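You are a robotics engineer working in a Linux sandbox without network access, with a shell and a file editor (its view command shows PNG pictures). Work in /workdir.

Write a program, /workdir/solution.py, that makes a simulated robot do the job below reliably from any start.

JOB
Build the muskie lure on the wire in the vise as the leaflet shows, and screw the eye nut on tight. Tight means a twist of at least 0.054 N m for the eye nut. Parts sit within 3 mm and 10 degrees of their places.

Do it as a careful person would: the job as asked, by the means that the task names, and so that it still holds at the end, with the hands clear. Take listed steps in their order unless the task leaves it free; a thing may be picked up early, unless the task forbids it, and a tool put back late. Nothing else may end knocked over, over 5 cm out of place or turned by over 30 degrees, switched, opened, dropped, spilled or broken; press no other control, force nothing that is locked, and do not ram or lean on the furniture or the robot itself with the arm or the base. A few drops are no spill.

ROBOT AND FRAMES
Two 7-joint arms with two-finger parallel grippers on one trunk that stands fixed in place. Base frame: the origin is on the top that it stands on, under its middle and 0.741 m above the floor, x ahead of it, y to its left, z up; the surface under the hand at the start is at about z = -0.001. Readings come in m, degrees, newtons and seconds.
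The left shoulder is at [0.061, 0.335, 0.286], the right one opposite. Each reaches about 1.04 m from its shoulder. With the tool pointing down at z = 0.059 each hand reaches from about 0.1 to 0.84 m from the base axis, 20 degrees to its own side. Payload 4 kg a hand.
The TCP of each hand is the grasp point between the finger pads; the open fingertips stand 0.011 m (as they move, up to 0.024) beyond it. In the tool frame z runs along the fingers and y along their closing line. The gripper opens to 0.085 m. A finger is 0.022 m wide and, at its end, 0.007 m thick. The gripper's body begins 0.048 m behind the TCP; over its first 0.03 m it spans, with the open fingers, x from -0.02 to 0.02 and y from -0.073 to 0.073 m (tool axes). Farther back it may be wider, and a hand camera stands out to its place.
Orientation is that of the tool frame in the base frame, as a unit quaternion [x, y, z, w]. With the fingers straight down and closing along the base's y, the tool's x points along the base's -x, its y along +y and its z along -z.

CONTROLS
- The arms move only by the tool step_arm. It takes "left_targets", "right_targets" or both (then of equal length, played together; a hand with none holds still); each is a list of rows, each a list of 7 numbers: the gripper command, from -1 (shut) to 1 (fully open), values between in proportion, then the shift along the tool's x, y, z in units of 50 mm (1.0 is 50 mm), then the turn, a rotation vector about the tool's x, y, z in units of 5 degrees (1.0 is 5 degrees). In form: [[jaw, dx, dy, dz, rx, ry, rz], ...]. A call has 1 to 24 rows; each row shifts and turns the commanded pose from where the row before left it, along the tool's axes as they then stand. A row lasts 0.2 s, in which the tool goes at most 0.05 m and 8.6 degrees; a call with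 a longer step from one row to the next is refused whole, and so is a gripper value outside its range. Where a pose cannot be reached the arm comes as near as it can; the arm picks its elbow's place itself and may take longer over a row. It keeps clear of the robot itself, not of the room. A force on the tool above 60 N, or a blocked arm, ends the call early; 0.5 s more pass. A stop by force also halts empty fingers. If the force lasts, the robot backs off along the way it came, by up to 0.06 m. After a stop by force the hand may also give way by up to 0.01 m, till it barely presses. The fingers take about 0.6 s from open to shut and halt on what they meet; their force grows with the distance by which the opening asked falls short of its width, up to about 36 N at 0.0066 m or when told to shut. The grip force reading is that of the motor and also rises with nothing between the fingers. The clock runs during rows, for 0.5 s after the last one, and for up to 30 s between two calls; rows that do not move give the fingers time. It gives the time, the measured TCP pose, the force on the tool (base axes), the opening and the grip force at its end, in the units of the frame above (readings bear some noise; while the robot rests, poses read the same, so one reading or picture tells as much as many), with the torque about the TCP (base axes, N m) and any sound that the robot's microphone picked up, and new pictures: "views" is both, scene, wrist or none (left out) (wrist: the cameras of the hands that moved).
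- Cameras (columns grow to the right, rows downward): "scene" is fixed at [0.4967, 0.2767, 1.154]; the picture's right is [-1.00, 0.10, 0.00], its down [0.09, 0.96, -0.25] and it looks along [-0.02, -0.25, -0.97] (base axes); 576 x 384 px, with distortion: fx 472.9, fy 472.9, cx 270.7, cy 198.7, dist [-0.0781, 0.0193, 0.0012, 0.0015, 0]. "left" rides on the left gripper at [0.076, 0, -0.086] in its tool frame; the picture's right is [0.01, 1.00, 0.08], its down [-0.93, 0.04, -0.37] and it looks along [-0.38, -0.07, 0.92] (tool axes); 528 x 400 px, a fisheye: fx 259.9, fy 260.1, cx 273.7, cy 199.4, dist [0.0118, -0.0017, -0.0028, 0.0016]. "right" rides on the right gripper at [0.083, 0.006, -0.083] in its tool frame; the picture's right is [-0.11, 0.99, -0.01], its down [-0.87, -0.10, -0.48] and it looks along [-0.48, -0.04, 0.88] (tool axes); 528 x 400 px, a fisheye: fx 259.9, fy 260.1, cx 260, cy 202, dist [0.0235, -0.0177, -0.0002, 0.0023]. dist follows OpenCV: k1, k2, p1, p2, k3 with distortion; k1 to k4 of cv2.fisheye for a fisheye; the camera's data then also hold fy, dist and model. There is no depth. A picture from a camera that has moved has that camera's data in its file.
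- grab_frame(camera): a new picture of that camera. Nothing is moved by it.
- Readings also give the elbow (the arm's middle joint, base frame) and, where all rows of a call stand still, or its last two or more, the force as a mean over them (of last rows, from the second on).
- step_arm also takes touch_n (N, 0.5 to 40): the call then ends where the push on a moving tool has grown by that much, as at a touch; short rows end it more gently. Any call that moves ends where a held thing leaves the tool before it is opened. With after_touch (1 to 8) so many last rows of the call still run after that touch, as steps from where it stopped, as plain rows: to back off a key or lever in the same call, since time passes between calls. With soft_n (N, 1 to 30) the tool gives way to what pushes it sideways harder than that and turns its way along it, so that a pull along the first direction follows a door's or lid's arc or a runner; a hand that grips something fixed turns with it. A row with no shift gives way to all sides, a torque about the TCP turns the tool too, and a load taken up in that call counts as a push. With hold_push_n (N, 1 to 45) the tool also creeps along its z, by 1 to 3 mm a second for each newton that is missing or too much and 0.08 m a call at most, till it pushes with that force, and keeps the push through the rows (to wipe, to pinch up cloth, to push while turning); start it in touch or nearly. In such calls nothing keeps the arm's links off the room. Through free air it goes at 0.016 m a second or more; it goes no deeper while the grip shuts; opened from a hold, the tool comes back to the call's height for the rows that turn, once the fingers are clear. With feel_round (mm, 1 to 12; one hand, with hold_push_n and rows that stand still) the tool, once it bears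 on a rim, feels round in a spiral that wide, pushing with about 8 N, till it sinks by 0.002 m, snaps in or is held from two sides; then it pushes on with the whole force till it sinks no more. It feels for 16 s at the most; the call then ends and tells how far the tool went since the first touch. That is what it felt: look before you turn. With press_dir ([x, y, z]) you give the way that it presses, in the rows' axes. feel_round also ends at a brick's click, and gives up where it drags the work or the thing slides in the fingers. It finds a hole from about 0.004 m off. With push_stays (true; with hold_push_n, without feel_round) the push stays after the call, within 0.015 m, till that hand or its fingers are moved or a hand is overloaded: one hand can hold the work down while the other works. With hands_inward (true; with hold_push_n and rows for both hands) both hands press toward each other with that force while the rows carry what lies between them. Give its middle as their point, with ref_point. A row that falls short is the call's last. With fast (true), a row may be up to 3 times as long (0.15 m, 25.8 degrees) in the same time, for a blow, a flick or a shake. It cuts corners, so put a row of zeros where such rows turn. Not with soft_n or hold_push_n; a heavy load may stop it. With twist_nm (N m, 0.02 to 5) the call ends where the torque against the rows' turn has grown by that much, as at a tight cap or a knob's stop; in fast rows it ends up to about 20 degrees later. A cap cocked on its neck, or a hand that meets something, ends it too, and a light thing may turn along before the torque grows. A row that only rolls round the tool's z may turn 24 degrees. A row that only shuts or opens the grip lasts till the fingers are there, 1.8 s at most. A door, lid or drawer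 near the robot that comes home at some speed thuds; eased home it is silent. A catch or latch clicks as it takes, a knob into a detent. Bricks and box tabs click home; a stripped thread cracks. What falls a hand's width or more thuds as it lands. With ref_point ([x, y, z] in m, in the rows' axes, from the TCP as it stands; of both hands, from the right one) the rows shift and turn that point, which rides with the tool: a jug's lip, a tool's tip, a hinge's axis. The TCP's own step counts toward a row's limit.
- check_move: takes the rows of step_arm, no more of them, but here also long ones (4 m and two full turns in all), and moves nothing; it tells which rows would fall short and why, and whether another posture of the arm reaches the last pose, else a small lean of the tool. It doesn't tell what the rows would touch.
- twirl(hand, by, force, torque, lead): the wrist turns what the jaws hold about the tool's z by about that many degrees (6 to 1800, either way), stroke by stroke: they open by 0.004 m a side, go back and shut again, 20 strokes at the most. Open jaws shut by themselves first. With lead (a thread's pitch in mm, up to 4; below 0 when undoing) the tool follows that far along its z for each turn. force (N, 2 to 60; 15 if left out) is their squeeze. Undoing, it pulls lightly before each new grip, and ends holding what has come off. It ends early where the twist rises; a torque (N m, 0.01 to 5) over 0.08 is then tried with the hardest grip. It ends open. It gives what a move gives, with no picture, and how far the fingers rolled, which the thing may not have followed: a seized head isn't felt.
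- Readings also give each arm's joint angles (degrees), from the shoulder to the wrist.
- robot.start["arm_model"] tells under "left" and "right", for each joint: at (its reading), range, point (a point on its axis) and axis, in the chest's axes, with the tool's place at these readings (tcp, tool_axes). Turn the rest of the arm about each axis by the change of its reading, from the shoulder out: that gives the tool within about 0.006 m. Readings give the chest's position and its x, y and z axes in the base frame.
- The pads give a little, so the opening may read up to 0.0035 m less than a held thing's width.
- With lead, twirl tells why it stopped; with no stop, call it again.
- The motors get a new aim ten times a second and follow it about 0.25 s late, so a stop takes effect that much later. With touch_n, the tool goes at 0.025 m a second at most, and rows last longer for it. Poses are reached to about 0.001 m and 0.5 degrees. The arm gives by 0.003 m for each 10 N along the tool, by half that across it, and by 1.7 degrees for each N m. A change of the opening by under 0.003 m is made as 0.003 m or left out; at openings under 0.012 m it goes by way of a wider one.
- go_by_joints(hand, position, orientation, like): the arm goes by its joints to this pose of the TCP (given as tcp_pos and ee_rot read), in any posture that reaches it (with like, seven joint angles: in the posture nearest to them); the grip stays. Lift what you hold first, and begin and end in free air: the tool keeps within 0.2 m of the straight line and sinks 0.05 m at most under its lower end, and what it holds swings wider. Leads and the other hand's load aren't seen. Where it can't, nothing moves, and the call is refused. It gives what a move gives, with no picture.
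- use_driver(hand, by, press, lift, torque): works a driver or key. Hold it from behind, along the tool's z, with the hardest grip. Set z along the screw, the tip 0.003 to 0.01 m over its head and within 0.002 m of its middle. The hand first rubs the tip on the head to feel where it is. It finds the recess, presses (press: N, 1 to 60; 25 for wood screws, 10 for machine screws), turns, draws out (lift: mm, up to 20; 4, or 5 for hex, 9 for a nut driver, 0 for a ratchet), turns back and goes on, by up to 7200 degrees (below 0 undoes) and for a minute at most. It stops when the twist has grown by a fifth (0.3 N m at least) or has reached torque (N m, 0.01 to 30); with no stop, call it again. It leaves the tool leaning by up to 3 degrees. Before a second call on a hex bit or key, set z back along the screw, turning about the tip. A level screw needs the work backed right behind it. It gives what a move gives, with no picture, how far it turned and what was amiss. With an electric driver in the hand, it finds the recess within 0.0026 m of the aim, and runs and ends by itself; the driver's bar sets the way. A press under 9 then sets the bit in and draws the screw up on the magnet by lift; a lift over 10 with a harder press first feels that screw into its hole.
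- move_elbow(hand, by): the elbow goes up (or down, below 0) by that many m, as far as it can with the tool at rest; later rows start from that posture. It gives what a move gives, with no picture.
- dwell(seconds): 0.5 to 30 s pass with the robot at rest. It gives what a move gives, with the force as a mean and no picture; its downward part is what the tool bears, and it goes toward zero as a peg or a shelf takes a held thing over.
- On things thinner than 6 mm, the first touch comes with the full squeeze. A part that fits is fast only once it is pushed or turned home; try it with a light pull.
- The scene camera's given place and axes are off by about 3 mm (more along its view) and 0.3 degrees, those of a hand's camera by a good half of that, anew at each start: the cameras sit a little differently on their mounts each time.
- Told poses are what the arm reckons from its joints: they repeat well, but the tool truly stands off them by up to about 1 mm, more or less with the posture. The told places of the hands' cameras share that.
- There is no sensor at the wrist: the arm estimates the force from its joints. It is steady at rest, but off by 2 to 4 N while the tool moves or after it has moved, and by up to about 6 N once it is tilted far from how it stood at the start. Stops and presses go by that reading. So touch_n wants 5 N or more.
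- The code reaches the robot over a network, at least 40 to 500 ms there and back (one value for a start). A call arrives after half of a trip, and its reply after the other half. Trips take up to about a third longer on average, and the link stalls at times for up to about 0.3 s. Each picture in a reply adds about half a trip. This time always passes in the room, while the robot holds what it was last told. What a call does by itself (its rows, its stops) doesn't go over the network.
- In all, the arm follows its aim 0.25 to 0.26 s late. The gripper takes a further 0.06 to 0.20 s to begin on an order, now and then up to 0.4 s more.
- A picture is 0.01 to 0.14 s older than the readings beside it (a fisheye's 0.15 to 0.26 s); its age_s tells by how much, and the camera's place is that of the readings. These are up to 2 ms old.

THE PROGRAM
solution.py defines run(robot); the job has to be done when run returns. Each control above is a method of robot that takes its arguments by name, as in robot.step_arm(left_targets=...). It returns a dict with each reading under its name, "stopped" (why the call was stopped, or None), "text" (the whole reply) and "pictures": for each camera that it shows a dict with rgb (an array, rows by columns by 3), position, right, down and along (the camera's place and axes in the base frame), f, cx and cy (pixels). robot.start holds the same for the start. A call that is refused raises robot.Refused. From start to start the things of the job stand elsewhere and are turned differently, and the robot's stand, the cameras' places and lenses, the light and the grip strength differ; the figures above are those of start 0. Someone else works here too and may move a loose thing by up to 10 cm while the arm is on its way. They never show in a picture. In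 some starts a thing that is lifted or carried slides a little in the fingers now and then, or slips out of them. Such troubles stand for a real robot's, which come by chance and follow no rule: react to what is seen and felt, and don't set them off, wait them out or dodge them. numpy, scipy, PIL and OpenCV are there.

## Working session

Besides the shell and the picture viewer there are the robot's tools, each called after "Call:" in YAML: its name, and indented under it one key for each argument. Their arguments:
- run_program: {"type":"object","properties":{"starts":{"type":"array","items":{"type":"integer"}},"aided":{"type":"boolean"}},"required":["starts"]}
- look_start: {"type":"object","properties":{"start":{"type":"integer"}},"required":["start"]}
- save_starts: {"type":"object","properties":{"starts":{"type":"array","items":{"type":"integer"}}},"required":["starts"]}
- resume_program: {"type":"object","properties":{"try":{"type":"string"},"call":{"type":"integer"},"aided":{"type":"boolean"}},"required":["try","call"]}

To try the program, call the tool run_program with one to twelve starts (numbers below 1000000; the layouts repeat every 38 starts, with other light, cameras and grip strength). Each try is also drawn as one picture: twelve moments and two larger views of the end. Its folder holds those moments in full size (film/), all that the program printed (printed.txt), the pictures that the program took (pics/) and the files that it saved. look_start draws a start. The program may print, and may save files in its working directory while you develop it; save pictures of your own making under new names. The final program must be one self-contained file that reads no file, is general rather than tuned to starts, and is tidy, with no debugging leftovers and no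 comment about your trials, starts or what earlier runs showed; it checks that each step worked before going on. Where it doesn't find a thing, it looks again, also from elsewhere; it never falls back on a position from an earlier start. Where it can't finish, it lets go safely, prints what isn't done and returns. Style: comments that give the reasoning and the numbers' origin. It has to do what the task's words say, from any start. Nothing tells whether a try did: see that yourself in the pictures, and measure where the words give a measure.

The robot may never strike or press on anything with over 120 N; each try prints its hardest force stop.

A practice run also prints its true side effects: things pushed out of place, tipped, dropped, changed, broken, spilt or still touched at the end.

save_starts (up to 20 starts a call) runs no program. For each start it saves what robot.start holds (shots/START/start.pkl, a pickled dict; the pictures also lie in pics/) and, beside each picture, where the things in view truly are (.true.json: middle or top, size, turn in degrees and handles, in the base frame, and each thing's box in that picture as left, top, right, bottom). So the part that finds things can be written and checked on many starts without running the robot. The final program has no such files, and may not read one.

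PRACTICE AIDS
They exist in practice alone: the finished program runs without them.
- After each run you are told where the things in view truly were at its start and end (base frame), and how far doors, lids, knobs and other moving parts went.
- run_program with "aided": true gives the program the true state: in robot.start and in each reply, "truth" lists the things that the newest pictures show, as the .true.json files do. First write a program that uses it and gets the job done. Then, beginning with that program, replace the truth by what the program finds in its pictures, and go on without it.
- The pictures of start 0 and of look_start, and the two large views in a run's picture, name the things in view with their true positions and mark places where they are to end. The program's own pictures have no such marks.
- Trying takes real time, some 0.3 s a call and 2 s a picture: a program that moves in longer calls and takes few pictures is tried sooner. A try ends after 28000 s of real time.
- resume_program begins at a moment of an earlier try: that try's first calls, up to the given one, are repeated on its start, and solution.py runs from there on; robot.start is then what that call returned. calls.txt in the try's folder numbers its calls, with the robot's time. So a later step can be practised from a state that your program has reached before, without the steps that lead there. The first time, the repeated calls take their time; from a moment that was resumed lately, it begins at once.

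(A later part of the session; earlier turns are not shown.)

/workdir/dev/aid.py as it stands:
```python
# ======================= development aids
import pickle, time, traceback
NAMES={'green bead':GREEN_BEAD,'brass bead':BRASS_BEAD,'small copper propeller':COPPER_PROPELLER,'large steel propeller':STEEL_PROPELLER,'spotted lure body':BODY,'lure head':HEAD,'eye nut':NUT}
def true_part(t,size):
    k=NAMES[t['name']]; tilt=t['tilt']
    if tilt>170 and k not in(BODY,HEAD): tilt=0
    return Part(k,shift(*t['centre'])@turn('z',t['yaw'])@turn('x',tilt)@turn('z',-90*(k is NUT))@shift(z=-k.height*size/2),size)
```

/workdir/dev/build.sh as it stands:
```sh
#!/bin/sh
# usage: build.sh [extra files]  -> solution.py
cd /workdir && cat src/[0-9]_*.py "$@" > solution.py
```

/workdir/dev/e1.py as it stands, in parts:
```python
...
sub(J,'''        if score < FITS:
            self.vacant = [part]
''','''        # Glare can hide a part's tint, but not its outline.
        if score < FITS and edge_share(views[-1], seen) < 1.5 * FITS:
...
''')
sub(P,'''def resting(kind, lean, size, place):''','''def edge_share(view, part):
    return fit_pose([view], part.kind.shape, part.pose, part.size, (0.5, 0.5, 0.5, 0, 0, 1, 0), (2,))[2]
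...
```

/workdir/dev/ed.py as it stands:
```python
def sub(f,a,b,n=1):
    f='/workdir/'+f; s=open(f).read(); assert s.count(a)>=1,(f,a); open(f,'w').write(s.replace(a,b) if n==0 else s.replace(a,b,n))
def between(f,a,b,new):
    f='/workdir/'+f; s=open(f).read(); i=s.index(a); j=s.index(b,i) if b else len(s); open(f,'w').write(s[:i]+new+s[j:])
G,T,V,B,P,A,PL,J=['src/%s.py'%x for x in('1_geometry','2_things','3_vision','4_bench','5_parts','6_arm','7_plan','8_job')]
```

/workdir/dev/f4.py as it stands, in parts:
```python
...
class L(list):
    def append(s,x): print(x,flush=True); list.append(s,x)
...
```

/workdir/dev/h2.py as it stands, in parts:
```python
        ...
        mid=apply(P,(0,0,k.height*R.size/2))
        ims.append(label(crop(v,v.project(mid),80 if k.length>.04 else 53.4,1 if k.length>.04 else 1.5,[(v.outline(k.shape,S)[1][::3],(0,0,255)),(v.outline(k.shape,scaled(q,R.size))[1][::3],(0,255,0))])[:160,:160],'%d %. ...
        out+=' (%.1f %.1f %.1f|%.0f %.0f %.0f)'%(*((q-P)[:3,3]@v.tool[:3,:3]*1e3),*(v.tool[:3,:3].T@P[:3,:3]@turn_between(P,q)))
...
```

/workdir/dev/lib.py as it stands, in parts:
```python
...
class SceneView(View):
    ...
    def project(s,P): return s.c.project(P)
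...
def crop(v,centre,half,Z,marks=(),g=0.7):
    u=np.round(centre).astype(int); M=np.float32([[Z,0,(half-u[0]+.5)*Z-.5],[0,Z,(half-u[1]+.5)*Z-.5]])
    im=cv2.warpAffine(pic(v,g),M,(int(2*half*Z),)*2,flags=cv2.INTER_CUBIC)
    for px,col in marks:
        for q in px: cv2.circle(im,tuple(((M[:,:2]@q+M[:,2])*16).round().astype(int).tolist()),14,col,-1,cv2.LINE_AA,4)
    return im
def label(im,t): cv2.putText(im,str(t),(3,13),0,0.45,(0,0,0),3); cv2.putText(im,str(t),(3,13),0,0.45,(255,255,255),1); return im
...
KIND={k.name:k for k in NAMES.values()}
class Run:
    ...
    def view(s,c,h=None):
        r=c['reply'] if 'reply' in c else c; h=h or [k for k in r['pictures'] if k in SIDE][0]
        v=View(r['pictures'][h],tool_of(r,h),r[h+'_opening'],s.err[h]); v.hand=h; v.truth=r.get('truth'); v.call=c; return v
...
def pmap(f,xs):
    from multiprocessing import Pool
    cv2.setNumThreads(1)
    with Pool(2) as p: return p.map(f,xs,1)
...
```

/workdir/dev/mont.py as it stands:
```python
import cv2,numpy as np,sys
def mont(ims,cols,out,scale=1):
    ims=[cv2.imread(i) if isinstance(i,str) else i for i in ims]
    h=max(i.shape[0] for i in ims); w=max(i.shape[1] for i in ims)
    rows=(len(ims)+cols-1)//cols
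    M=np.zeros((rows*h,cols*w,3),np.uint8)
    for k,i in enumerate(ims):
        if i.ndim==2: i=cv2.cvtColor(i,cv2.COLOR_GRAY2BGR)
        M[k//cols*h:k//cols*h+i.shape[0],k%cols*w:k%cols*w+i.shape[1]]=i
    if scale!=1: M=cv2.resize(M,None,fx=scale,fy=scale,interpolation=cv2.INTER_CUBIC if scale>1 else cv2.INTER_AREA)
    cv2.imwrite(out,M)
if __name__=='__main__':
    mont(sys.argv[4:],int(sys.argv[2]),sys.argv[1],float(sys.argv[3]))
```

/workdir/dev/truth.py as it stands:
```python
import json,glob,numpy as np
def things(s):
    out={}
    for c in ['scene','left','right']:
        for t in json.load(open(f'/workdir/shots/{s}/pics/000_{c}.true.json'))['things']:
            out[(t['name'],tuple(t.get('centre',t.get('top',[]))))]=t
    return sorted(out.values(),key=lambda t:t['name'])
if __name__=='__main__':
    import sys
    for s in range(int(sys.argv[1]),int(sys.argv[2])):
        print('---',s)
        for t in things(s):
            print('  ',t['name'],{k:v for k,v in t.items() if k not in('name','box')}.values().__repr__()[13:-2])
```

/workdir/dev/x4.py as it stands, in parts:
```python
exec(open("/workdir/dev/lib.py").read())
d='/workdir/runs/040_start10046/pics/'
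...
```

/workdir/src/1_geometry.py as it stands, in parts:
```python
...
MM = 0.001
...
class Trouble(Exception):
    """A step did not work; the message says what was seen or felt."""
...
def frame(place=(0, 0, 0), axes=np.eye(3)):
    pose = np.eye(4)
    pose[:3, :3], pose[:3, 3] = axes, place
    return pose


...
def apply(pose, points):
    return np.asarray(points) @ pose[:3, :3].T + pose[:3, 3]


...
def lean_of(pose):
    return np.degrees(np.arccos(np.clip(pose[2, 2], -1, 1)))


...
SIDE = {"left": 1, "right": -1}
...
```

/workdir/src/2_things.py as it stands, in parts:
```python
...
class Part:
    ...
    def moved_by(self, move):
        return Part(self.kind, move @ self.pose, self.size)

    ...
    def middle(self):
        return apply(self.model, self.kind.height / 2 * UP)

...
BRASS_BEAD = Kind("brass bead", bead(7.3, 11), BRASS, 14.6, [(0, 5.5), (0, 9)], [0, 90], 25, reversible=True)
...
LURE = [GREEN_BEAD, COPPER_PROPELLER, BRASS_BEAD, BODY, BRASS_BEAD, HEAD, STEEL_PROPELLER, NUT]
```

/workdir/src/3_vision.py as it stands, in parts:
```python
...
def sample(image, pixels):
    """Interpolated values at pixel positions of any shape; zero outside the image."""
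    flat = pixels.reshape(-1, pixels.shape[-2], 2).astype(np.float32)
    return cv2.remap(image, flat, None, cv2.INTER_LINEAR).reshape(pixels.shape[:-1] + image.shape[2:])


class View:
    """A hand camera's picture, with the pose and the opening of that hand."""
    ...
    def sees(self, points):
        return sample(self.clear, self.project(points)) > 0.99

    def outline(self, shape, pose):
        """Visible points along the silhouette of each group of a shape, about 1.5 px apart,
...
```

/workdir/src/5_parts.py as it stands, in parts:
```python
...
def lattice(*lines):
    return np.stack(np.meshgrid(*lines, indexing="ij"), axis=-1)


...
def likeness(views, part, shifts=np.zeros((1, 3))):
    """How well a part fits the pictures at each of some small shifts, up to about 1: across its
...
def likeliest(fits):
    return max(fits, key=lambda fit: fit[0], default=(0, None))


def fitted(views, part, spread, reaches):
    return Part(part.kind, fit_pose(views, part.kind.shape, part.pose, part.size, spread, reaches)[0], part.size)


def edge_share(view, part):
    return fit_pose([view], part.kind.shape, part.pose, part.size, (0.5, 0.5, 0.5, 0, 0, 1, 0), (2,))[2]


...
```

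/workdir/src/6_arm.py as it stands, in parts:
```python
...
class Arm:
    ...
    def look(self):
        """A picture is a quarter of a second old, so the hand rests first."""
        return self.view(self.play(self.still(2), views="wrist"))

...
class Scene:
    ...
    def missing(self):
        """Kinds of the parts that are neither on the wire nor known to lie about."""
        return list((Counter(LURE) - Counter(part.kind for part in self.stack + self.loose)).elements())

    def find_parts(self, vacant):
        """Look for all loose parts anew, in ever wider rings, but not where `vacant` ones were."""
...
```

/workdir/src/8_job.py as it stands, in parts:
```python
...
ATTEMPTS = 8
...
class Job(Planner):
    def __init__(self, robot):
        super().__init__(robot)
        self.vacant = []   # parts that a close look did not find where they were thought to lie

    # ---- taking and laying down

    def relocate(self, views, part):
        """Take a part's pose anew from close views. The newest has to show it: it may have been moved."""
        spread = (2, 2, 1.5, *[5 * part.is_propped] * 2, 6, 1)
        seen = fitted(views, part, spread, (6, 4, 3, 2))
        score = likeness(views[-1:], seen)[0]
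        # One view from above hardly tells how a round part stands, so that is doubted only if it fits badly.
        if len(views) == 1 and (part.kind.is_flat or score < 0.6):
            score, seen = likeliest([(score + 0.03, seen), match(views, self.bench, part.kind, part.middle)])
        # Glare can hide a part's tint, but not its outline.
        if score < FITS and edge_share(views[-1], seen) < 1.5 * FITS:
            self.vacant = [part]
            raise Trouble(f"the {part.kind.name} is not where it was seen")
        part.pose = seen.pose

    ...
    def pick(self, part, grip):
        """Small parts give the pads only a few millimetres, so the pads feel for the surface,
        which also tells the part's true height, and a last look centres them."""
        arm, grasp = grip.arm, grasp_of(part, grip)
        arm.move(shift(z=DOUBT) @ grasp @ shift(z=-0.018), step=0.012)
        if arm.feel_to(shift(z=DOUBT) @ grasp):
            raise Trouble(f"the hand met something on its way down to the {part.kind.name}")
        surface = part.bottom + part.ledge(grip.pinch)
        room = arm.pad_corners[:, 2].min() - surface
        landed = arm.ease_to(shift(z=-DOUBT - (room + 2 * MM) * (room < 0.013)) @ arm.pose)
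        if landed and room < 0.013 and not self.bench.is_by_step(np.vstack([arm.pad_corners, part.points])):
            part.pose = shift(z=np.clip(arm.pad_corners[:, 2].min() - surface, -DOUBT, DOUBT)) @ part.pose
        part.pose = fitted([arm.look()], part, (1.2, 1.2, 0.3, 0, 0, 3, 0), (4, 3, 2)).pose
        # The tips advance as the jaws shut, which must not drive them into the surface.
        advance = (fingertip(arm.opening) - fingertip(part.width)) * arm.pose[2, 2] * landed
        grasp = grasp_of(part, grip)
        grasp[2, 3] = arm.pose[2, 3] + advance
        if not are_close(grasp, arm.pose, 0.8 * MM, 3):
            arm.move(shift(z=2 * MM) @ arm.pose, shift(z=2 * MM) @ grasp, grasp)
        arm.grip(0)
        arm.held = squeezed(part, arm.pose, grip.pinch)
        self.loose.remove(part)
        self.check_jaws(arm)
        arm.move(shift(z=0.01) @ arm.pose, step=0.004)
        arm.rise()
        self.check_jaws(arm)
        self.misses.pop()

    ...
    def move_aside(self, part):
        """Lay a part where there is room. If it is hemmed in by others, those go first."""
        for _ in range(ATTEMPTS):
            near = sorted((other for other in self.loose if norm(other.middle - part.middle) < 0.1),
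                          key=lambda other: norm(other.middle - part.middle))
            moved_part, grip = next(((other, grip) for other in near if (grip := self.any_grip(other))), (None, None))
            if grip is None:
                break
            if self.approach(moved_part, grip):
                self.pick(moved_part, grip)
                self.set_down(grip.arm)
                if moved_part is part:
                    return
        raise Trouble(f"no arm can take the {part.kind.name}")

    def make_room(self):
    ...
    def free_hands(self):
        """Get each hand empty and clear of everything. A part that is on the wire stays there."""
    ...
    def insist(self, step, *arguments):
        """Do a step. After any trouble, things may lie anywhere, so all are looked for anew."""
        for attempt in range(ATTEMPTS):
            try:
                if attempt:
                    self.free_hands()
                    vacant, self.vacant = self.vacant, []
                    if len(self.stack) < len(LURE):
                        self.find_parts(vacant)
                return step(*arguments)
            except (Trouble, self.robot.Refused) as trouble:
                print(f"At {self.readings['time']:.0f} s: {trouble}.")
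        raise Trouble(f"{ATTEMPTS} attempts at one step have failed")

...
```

View /workdir/view/a.png

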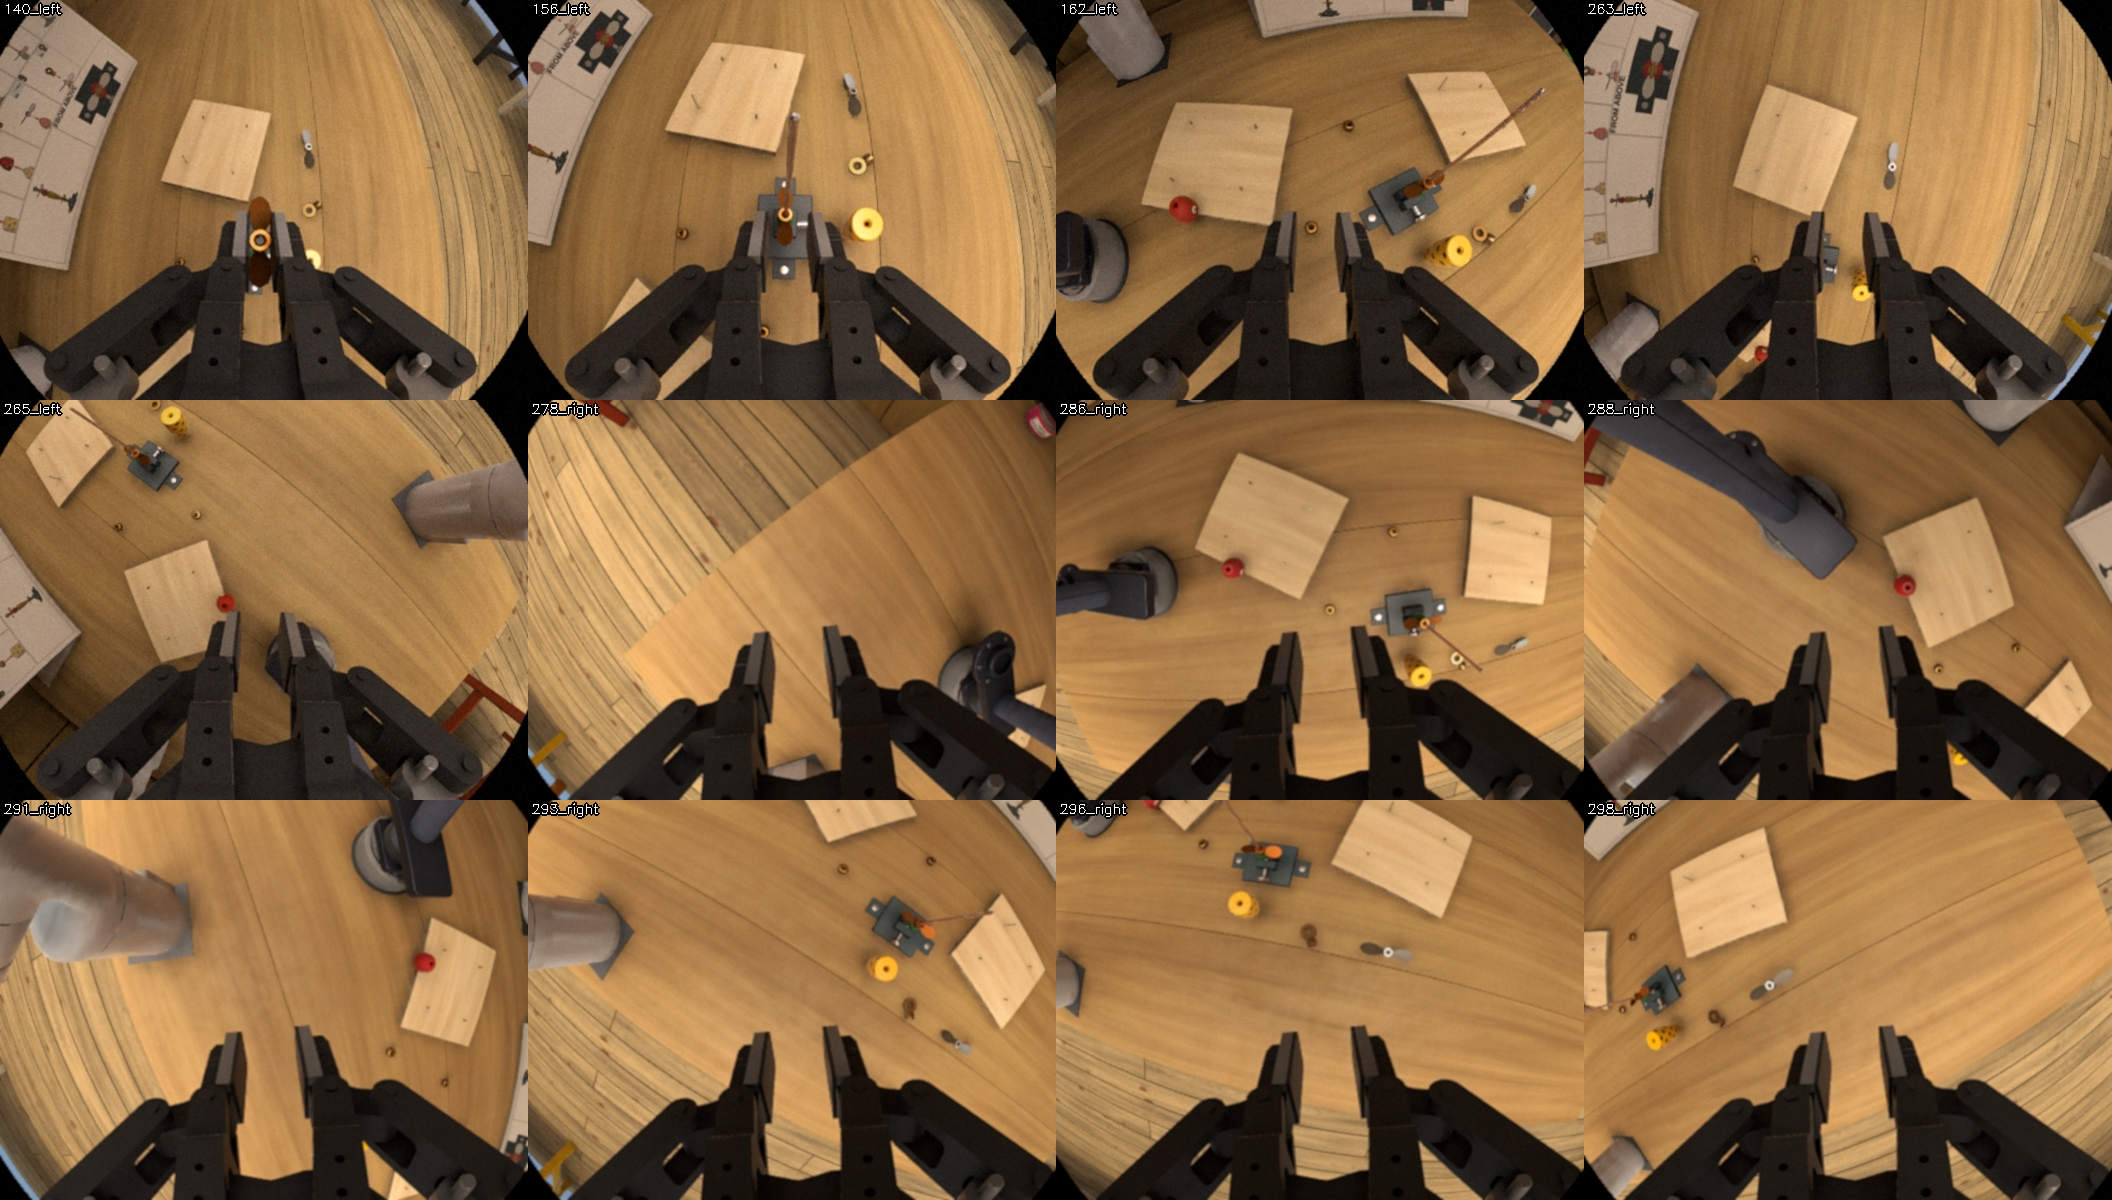

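View /workdir/view/b.png

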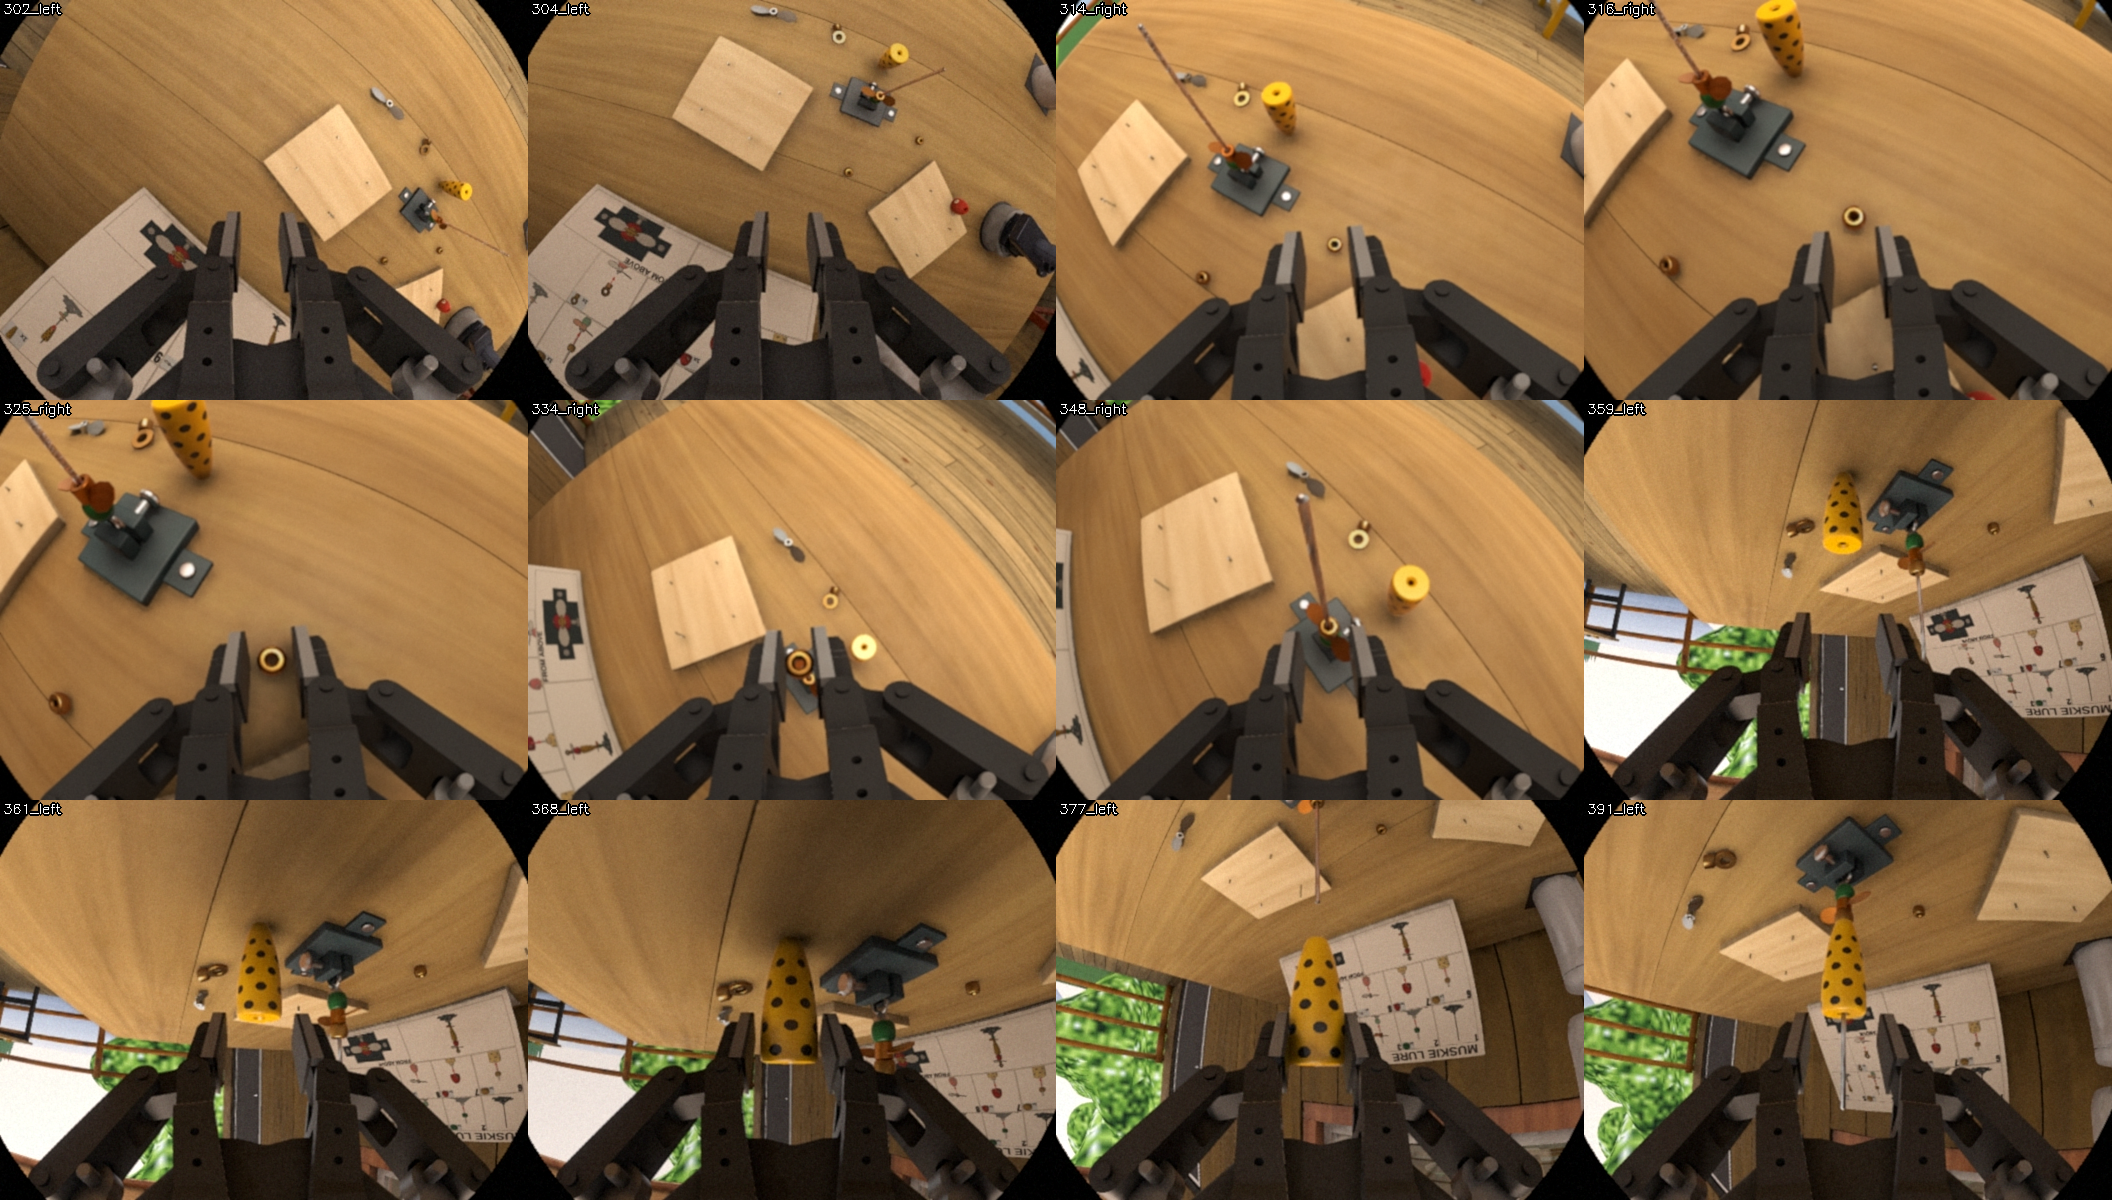

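```bash
cd /workdir/dev; cat > x5.py <<'EOF'
exec(open("/workdir/dev/lib.py").read())
R=Run('041_start10046')
camt={h:inv(R.view(R.start,h).tool)@R.view(R.start,h).told for h in SIDE}
def load(f,opening=0.022):
    p=json.load(open(f[:-3]+'json')); p['rgb']=cv2.imread(f)[...,::-1]; h='left' if 'left' in f else 'right'
    told=frame(p['position'],np.transpose([p[k] for k in('right','down','along')]))
    return View(p,told@inv(camt[h]),opening,R.err[h])
s=R.bench.size; ims=[]
for f in sorted(glob.glob('/workdir/runs/040_start10046/pics/*t.png'))[:130]:
    v=load(f); o=''
    for xy in ((.279,-.018),(.354,.091)):
        p=Part(BRASS_BEAD,frame((*xy,R.bench.table)),s)
        if not v.sees(p.middle[None])[0] or norm(v.eye-p.middle)>0.3: continue
        q=fitted([v],p,(2,2,1.5,0,0,6,1),(6,4,3,2)); L=likeness([v],q)[0]; S=edge_share(v,q)
        if S>0.1:
            o+='  d%.2f L%.2f S%.2f'%(norm(v.eye-p.middle),L,S)
            if L<0.45: ims.append(label(crop(v,v.project(p.middle),25,5,[(v.outline(p.kind.shape,q.model)[1][::2],(0,255,0))]),os.path.basename(f)[:5]+' %.2f %.2f'%(L,S)))
    if o: print(os.path.basename(f),o)
mont(ims,6,'/workdir/view/a.png')
EOF
python3 x5.py
```

```text
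099_right.png   d0.29 L0.73 S0.80  d0.29 L0.72 S0.88
162_left.png   d0.26 L0.65 S0.70
164_left.png   d0.17 L0.84 S0.85  d0.24 L0.72 S0.89
195_right.png   d0.27 L0.73 S0.80  d0.28 L0.09 S0.34
197_right.png   d0.28 L0.72 S0.75  d0.26 L0.77 S0.88
199_right.png   d0.30 L0.74 S0.91
201_right.png   d0.28 L0.75 S0.87  d0.29 L0.75 S0.91
244_left.png   d0.28 L0.68 S0.77
247_left.png   d0.29 L0.69 S0.76  d0.25 L0.67 S0.65
314_right.png   d0.26 L0.46 S0.76
316_right.png   d0.17 L0.60 S0.67  d0.21 L0.76 S0.72
325_right.png   d0.13 L0.63 S0.51  d0.19 L0.79 S0.72
361_left.png   d0.28 L0.62 S0.86
368_left.png   d0.25 L0.60 S0.84
391_left.png   d0.29 L0.64 S0.90
401_right.png   d0.25 L0.50 S0.66
403_right.png   d0.17 L-0.08 S0.13
436_right.png   d0.27 L-0.06 S0.15
438_right.png   d0.19 L-0.01 S0.16
447_right.png   d0.16 L0.04 S0.19
600_right.png   d0.25 L-0.07 S0.14
602_right.png   d0.16 L-0.03 S0.21
```

View /workdir/view/a.png

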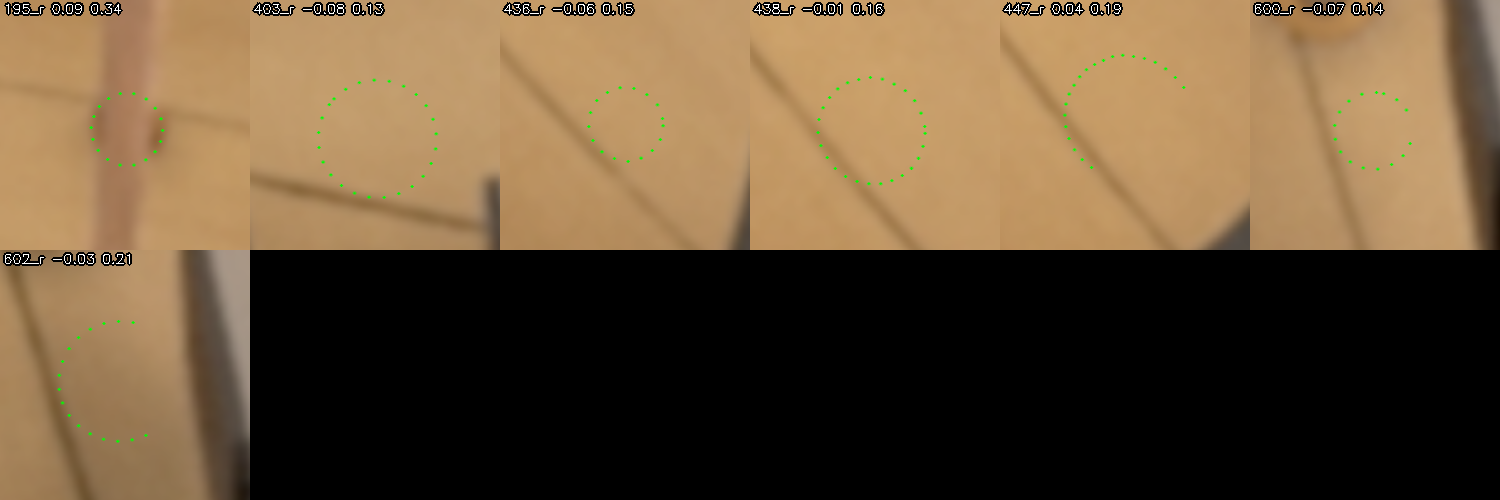

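```bash
cd /workdir/dev; cat > x6.py <<'EOF'
exec(open("/workdir/dev/x5.py").read().split("s=R.bench.size")[0])
d='/workdir/runs/040_start10046/pics/'
V=[load(d+n+'_left.png',0.021) for n in('156','162','164','169')]
c=R.calls[60]; ps=[Part(BRASS_BEAD,p,R.bench.size) for n,p in c['loose'] if n=='brass bead']; print([(p.middle,lean_of(p.pose)) for p in ps])
for v in V: print(v.tool[:3,3],180-lean_of(v.tool),apply(v.tool,(0,0,.055)))
ims=[]
for v in V:
    im=pic(v)
    for p in ps: cv2.circle(im,tuple(v.project(p.middle).round().astype(int).tolist()),16,(0,255,0),1)
    ims.append(im)
mont(ims,2,'/workdir/view/a.png')
for p in ps:
    for vs in (V[1:2],V[1:3]):
        seen=fitted(vs,p,(2,2,1.5,0,0,6,1),(6,4,3,2)); print(len(vs),seen.middle,likeness(vs[-1:],seen),edge_share(vs[-1],seen)); p=seen
EOF
python3 x6.py
```

```text
[(array([0.3545, 0.0918, 0.0033]), np.float64(8.537736462515939e-07)), (array([ 0.2794, -0.0167,  0.0033]), np.float64(0.0))]
[ 0.3544 -0.0223  0.1418] 43.65869146408539 [ 0.3913 -0.0135  0.102 ]
[ 0.2695 -0.0512  0.1436] 44.07264289733263 [ 0.2796 -0.0143  0.1041]
[ 0.2691 -0.0511  0.0516] 43.88001950065771 [ 0.2787 -0.0142  0.0119]
[0.6388 0.1029 0.2659] 14.90172122764946 [0.6458 0.1153 0.2127]
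1 [0.3537 0.0918 0.0031] [0.6914] 0.8827304289725149
2 [0.3534 0.0917 0.003 ] [0.7138] 0.8865369972816574
1 [ 0.2793 -0.0158  0.0033] [0.584] 0.7569575811681217
2 [ 0.2791 -0.0151  0.0034] [0.2566] 0.506538141867547
```

View /workdir/view/a.png

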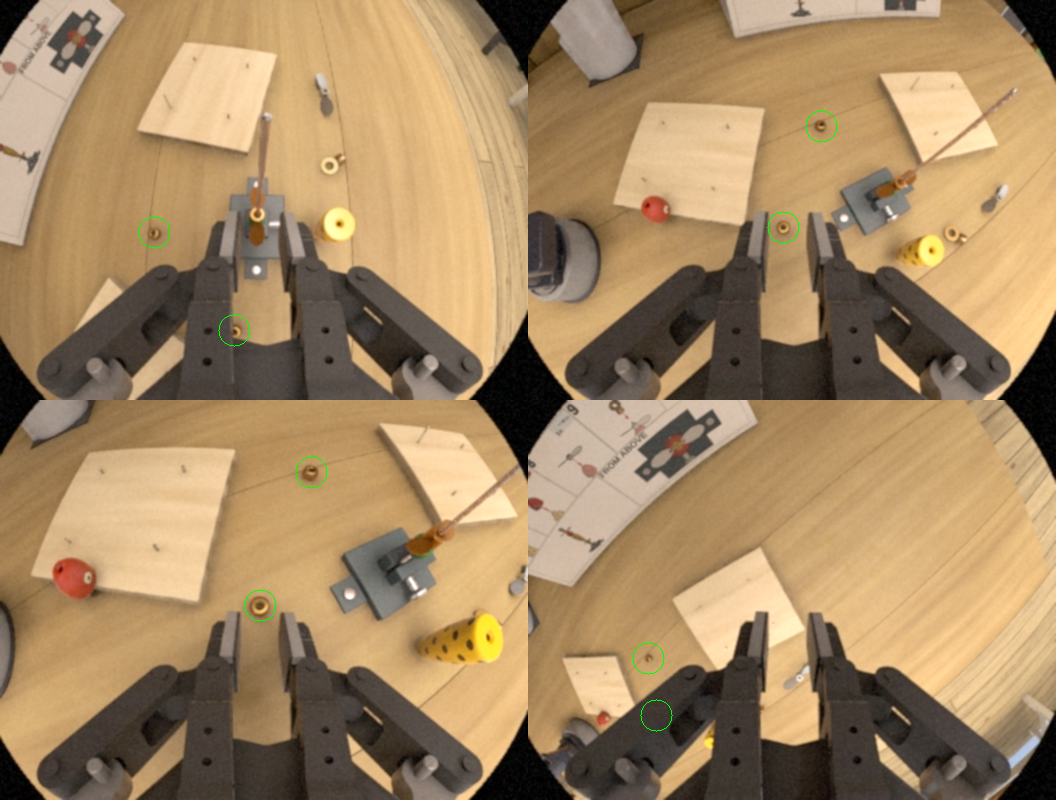

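```bash
cd /workdir/dev; cat > e2.py <<'EOF'
from ed import *
sub(P,'''def edge_share(view, part):''','''def refitted(views, part, spread, reaches):
    """Likeness in the newest view, and a part near where it was thought to be. An outline can catch
    on the rim of a bright end face, so a second fit begins at the likeliest of some small shifts."""
    line = 2 * spread[0] * MM * np.linspace(-1, 1, 11)
    shifts = lattice(line, line, [0]).reshape(-1, 3)
    shifted = part.moved_by(frame(shifts[likeness(views, part, shifts).argmax()]))
    fits = fitted(views, part, spread, reaches), fitted(views, shifted, spread, (2, 2))
    return likeliest((likeness(views[-1:], fit)[0], fit) for fit in fits)


def edge_share(view, part):''')
sub(J,'''        spread = (2, 2, 1.5, *[5 * part.is_propped] * 2, 6, 1)
        seen = fitted(views, part, spread, (6, 4, 3, 2))
        score = likeness(views[-1:], seen)[0]
''','''        score, seen = refitted(views, part, (2, 2, 1.5, *[5 * part.is_propped] * 2, 6, 1), (6, 4, 3, 2))
''')
sub(J,'''            self.vacant = [part]
''','''            self.vacant.append(part)
''')
sub(J,'''        part.pose = fitted([arm.look()], part, (1.2, 1.2, 0.3, 0, 0, 3, 0), (4, 3, 2)).pose''','''        part.pose = refitted([arm.look()], part, (1.2, 1.2, 0.3, 0, 0, 3, 0), (4, 3, 2))[1].pose''')
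sub(J,'''                    return
        raise Trouble(f"no arm can take''','''                    return
        self.vacant.append(part)
        raise Trouble(f"no arm can take''')
sub(J,'''        self.vacant = []   # parts that a close look did not find where they were thought to lie''','''        self.vacant = []   # sightings that a close look did not bear out, or that no arm can get near''')
between(J,'''        for attempt in range(ATTEMPTS):
            try:
                if attempt:''','''                return step(*arguments)''','''        self.vacant = []
        for attempt in range(ATTEMPTS):
            try:
                if attempt:
                    self.free_hands()
                    if len(self.stack) < len(LURE):
                        self.find_parts(self.vacant)
                    if self.missing():   # then one of those sightings may have been true after all
                        self.vacant = []
''')
EOF
python3 e2.py; cat > x7.py <<'EOF'
exec(open("/workdir/dev/lib.py").read())
def one(name):
    R=Run(name); out=[]; prev=None
    for c in R.calls:
        who=c['who'].split('/')[-1]
        if who in('approach','pick') and c['reply'].get('pictures'):
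            v=R.view(c); p=Part(KIND[c['wanted'][0]],c['wanted'][1],R.bench.size)
            vs=[prev[1],v] if prev and prev[0]==c['n']-2 else [v]
            prev=(c['n'],v)
            a=((2,2,1.5,*[5*p.is_propped]*2,6,1),(6,4,3,2)) if who=='approach' else ((1.2, 1.2, 0.3, 0, 0, 3, 0), (4, 3, 2))
            old=fitted(vs,p,*a); L0=likeness([v],old)[0]; L,new=refitted(vs,p,*a)
            t=min((t for t in c['reply']['truth'] if NAMES.get(t['name']) is p.kind),key=lambda t:norm(t['centre']-old.middle),default=None)
            if t: out.append((name,c['n'],p.kind.name,who[0]+str(len(vs)),L0,L,1e3*norm((t['centre']-old.middle)[:2]),1e3*norm((t['centre']-new.middle)[:2]),1e3*norm(old.middle-new.middle)))
    return out
names=[os.path.basename(d) for d in sorted(glob.glob('/workdir/runs/03[389]_start*')+glob.glob('/workdir/runs/041*'))]
res=sum(pmap(one,names),[])
for r in res:
    if r[8]>0.7: print('%s %d %s %s L%.2f->%.2f d%.1f->%.1f  %.1f'%r)
for k in('a1','a2','p1'): print(k,np.sqrt(np.mean([np.square(r[6:8]) for r in res if r[3]==k and r[6]<5],axis=0)))
EOF
python3 x7.py; cat >> x6.py <<'EOF'
p=ps[1]
for vs in (V[1:2],V[1:3]):
    L,p=refitted(vs,p,(2,2,1.5,0,0,6,1),(6,4,3,2)); print(L,p.middle)
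EOF
python3 x6.py | tail -2
```

```text
033_start114 258 brass bead a2 L0.83->0.89 d1.2->0.5  0.8
033_start115 266 brass bead a1 L0.73->0.76 d1.3->0.8  0.8
033_start118 175 copper propeller a1 L0.29->0.31 d5.3->2.1  3.5
033_start118 221 brass bead a2 L0.82->0.85 d0.5->1.1  0.8
033_start118 337 red head a1 L0.84->0.84 d0.6->1.4  0.9
033_start119 339 steel propeller p1 L0.51->0.51 d0.6->0.9  0.8
033_start120 56 green bead p1 L0.57->0.58 d1.2->0.9  1.6
033_start120 131 copper propeller a1 L0.15->0.20 d4.4->4.1  4.1
033_start120 186 brass bead a1 L0.75->0.77 d1.6->1.9  0.9
033_start120 235 brass bead p1 L0.75->0.88 d0.2->1.2  1.3
033_start120 264 brass bead a2 L0.82->0.86 d1.5->0.6  1.0
033_start120 273 brass bead p1 L0.72->0.85 d2.0->0.3  1.7
033_start120 308 spotted body p1 L0.64->0.78 d0.5->1.4  1.2
033_start120 338 brass bead a1 L0.65->0.67 d1.1->0.3  1.0
033_start120 350 brass bead p1 L0.75->0.90 d0.2->1.7  1.6
033_start122 258 brass bead a1 L0.51->0.58 d1.7->0.6  2.0
033_start126 184 brass bead a1 L0.77->0.78 d0.4->1.0  0.9
033_start126 442 eye nut a1 L0.23->0.75 d7.6->1.7  6.2
033_start127 101 copper propeller p1 L0.66->0.67 d1.1->2.1  1.2
033_start127 176 brass bead a1 L0.56->0.65 d1.4->0.8  2.2
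033_start127 187 brass bead p1 L0.77->0.85 d1.5->0.7  1.7
033_start127 213 spotted body a1 L0.41->0.41 d1.6->2.3  0.7
033_start127 274 brass bead p1 L0.72->0.86 d1.2->0.8  1.5
033_start127 390 eye nut a2 L0.74->0.75 d0.3->0.6  0.9
033_start159 192 copper propeller a2 L0.62->0.64 d0.2->0.5  0.7
033_start159 200 copper propeller p1 L0.42->0.48 d0.4->2.8  2.5
033_start159 248 brass bead a1 L0.63->0.68 d1.6->1.1  2.1
033_start159 250 brass bead a2 L0.67->0.86 d1.5->1.7  1.8
033_start159 259 brass bead p1 L0.82->0.89 d1.4->1.4  1.1
033_start163 174 green bead p1 L0.81->0.85 d0.5->0.9  1.2
033_start163 257 brass bead p1 L0.78->0.83 d1.4->0.7  1.3
033_start163 292 spotted body p1 L0.32->0.54 d0.5->1.4  1.5
033_start163 357 brass bead p1 L0.69->0.73 d0.4->1.1  1.5
033_start163 435 steel propeller p1 L0.79->0.79 d0.7->0.7  0.7
033_start192 135 brass bead a1 L0.72->0.73 d1.4->2.0  1.8
033_start192 137 brass bead a2 L0.56->0.89 d1.9->0.7  1.7
033_start192 146 brass bead p1 L0.76->0.85 d2.0->1.4  2.0
033_start192 187 brass bead a1 L0.79->0.80 d0.9->0.6  0.7
033_start192 198 brass bead p1 L0.72->0.73 d0.6->2.2  1.7
033_start192 239 spotted body p1 L0.69->0.69 d0.8->1.3  1.3
033_start192 270 brass bead a1 L0.69->0.72 d1.0->1.6  1.9
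033_start192 272 brass bead a2 L0.73->0.83 d1.9->0.7  1.9
033_start86 171 brass bead a1 L0.55->0.56 d0.5->0.8  0.9
033_start86 182 brass bead p1 L0.71->0.82 d1.0->0.5  1.0
033_start86 216 spotted body p1 L0.76->0.77 d0.8->0.6  1.3
033_start86 259 brass bead p1 L0.68->0.73 d0.5->0.8  1.1
033_start86 327 steel propeller a1 L0.28->0.31 d8.2->9.4  1.9
038_start2001 51 green bead a1 L0.69->0.69 d1.0->1.8  1.1
038_start2001 255 brass bead p1 L0.54->0.61 d1.1->1.8  1.5
038_start2001 287 red head a1 L0.76->0.77 d1.2->2.0  1.1
038_start2002 147 copper propeller a2 L0.58->0.59 d0.4->0.9  1.0
038_start2002 156 copper propeller p1 L0.49->0.57 d0.5->2.7  2.5
038_start2002 306 brass bead a1 L0.73->0.76 d0.9->0.6  1.5
038_start2002 308 brass bead a2 L0.87->0.88 d0.5->1.0  1.0
038_start2004 133 brass bead a1 L0.75->0.79 d1.7->1.2  1.3
038_start2004 259 red head p1 L0.63->0.74 d0.7->1.3  1.1
038_start2006 55 eye nut p1 L0.74->0.79 d1.6->1.3  1.0
038_start2006 257 brass bead a1 L0.71->0.74 d2.1->1.2  1.9
038_start2006 259 brass bead a2 L0.77->0.86 d1.8->1.0  0.9
038_start2006 267 brass bead p1 L0.77->0.90 d1.8->0.6  1.2
038_start2006 305 spotted body p1 L0.75->0.76 d2.6->1.8  0.8
038_start2006 333 brass bead a1 L0.60->0.71 d1.7->0.9  0.9
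038_start2006 335 brass bead a2 L0.82->0.87 d0.8->0.6  0.9
038_start2006 382 red head p1 L0.79->0.85 d1.1->0.7  1.3
038_start2007 296 brass bead a2 L0.69->0.89 d1.1->1.7  1.9
038_start2007 306 brass bead p1 L0.47->0.90 d0.9->1.6  1.8
038_start2008 319 red head a1 L0.86->0.87 d1.9->3.0  1.2
038_start2008 329 red head p1 L0.78->0.79 d1.7->2.6  1.2
038_start2009 217 spotted body p1 L0.78->0.91 d0.8->1.3  1.4
038_start2009 245 brass bead a1 L0.82->0.83 d1.4->0.6  1.2
038_start2009 339 steel propeller p1 L0.65->0.69 d0.8->0.7  1.0
038_start2011 236 brass bead a2 L0.87->0.89 d0.5->0.5  0.8
038_start2011 325 spotted body a1 L0.90->0.90 d0.4->0.5  0.7
038_start2011 400 spotted body p1 L0.89->0.90 d1.2->2.4  1.2
038_start2011 489 red head a1 L0.83->0.83 d1.0->1.0  1.9
038_start2012 214 spotted body p1 L0.67->0.72 d0.3->0.6  0.7
038_start2012 290 brass bead a1 L0.65->0.71 d1.7->1.0  2.8
038_start2012 292 brass bead a2 L0.62->0.79 d1.7->0.6  1.4
038_start2012 302 brass bead p1 L0.76->0.78 d0.8->0.5  1.3
038_start2012 332 red head a2 L0.66->0.67 d1.4->1.5  0.8
038_start2012 342 red head p1 L0.63->0.65 d1.0->1.3  1.7
038_start2012 366 red head a1 L0.70->0.73 d2.3->2.1  1.3
038_start2012 368 red head a2 L0.66->0.74 d2.2->1.3  1.0
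038_start2014 49 red head a1 L0.68->0.79 d0.6->2.8  2.7
038_start2014 51 red head a2 L0.71->0.75 d0.9->2.2  1.8
038_start2014 62 red head p1 L0.68->0.80 d0.5->1.9  1.5
038_start2014 174 brass bead a1 L0.65->0.74 d0.8->1.1  1.6
038_start2014 252 brass bead a2 L0.83->0.89 d1.3->0.7  0.7
038_start2015 317 brass bead a2 L0.78->0.81 d1.4->1.2  0.8
038_start2015 443 steel propeller p1 L0.57->0.61 d1.2->0.7  1.2
038_start2017 214 brass bead a1 L0.78->0.78 d0.9->1.3  0.9
038_start2017 225 brass bead p1 L0.82->0.83 d1.1->0.9  0.9
038_start2017 254 red head a2 L0.84->0.85 d0.3->0.1  0.8
038_start2017 263 red head p1 L0.73->0.79 d0.9->0.7  1.4
039_start2000 272 brass bead a1 L0.73->0.74 d0.8->1.1  0.7
039_start2000 274 brass bead a2 L0.79->0.88 d0.8->1.8  1.1
039_start2000 285 brass bead p1 L0.78->0.82 d1.1->2.0  1.1
039_start2003 145 brass bead a1 L0.38->0.40 d0.8->1.5  1.6
039_start2003 157 brass bead p1 L0.63->0.64 d1.3->0.6  1.1
039_start2005 152 copper propeller p1 L0.59->0.61 d1.0->1.4  2.4
039_start2005 272 brass bead a1 L0.76->0.79 d1.1->0.2  1.1
039_start2005 274 brass bead a2 L0.86->0.90 d1.0->0.2  0.9
039_start2005 446 eye nut a1 L0.23->0.32 d5.7->3.4  2.8
039_start2010 189 copper propeller p1 L0.71->0.74 d0.2->2.7  2.6
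039_start2010 304 brass bead a1 L0.73->0.74 d0.9->1.0  1.1
039_start2010 306 brass bead a2 L0.75->0.83 d1.2->0.5  1.1
039_start2013 157 brass bead p1 L0.77->0.86 d1.0->0.6  1.5
039_start2016 239 brass bead a1 L0.76->0.77 d1.6->1.4  0.7
039_start2016 287 brass bead p1 L0.84->0.87 d0.9->0.4  0.9
039_start2019 50 red head a1 L0.75->0.75 d2.0->1.0  1.1
039_start2019 93 green bead p1 L0.63->0.64 d0.8->1.9  2.1
039_start2019 174 brass bead a1 L0.60->0.77 d0.4->1.5  1.8
039_start2019 395 brass bead a1 L0.72->0.78 d0.9->0.4  0.9
039_start2019 397 brass bead a2 L0.86->0.91 d0.8->1.3  0.8
039_start2021 170 copper propeller p1 L0.52->0.63 d0.6->2.3  2.8
039_start2021 206 brass bead a1 L0.66->0.78 d0.9->0.7  1.6
039_start2021 330 red head a1 L0.65->0.67 d0.7->0.2  0.8
039_start2022 329 steel propeller a2 L0.65->0.74 d1.4->0.8  0.7
039_start2023 148 brass bead a2 L0.73->0.74 d1.0->0.7  1.5
039_start2023 223 brass bead a1 L0.72->0.77 d0.3->1.2  1.2
039_start2023 480 steel propeller p1 L0.52->0.55 d0.4->0.8  0.9
039_start2024 110 steel propeller p1 L0.27->0.28 d4.3->6.2  2.1
039_start2024 220 brass bead a1 L0.67->0.69 d0.7->1.5  1.3
039_start2024 267 spotted body p1 L0.77->0.96 d0.9->1.6  1.2
039_start2024 389 steel propeller a1 L0.16->0.54 d7.6->2.3  5.9
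039_start2025 277 brass bead a1 L0.76->0.76 d0.6->1.2  0.9
039_start2025 288 brass bead p1 L0.71->0.72 d0.7->1.4  0.9
041_start10038 44 green bead a1 L0.71->0.72 d1.0->2.5  1.7
041_start10038 55 green bead p1 L0.63->0.64 d1.3->2.9  1.7
041_start10046 99 copper propeller p1 L0.37->0.43 d0.6->2.8  2.7
041_start10046 230 spotted body a1 L0.84->0.84 d0.9->1.1  0.9
041_start10046 239 spotted body p1 L0.68->0.69 d1.0->0.8  1.4
041_start10046 269 brass bead a1 L0.48->0.58 d1.6->1.4  3.0
a1 [1.0039 1.0389]
a2 [0.954  0.9314]
p1 [0.9809 1.0937]
0.6764605036918186 [ 0.2781 -0.0178  0.0033]
0.8418401270806571 [ 0.2785 -0.0175  0.0036]
```

```bash
cd /workdir/dev; cat > e3.py <<'EOF'
from ed import *
between(P,'def refitted(','def edge_share','''def refitted(views, part):
    """Likeness in the newest view, and a part near where it was thought to be. An outline can catch
    on the rim of a bright end face; a fit from the likeliest of some small shifts then does much better."""
    line, spread = MM * np.linspace(-4, 4, 11), (2, 2, 1.5, *[5 * part.is_propped] * 2, 6, 1)
    shifts = lattice(line, line, [0]).reshape(-1, 3)
    shifted = part.moved_by(frame(shifts[likeness(views, part, shifts).argmax()]))
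    first, second = ((likeness(views[-1:], fit)[0], fit)
                     for fit in (fitted(views, part, spread, (6, 4, 3, 2)), fitted(views, shifted, spread, (2, 2))))
    return second if second[0] > first[0] + 0.04 else first


''')
sub(J,'refitted(views, part, (2, 2, 1.5, *[5 * part.is_propped] * 2, 6, 1), (6, 4, 3, 2))','refitted(views, part)')
sub(J,'''refitted([arm.look()], part, (1.2, 1.2, 0.3, 0, 0, 3, 0), (4, 3, 2))[1].pose''','''fitted([arm.look()], part, (1.2, 1.2, 0.3, 0, 0, 3, 0), (4, 3, 2)).pose''')
EOF
python3 e3.py; sed -i 's/refitted(vs,p,(2,2,1.5,0,0,6,1),(6,4,3,2))/refitted(vs,p)/' x6.py; python3 x6.py | tail -2; cd ..; dev/build.sh; cp solution.py dev/final_v4.py; dev/build.sh dev/aid.py dev/rec.py
```

```text
0.6764605036918186 [ 0.2781 -0.0178  0.0033]
0.8404295031205697 [ 0.2784 -0.0175  0.0036]
```

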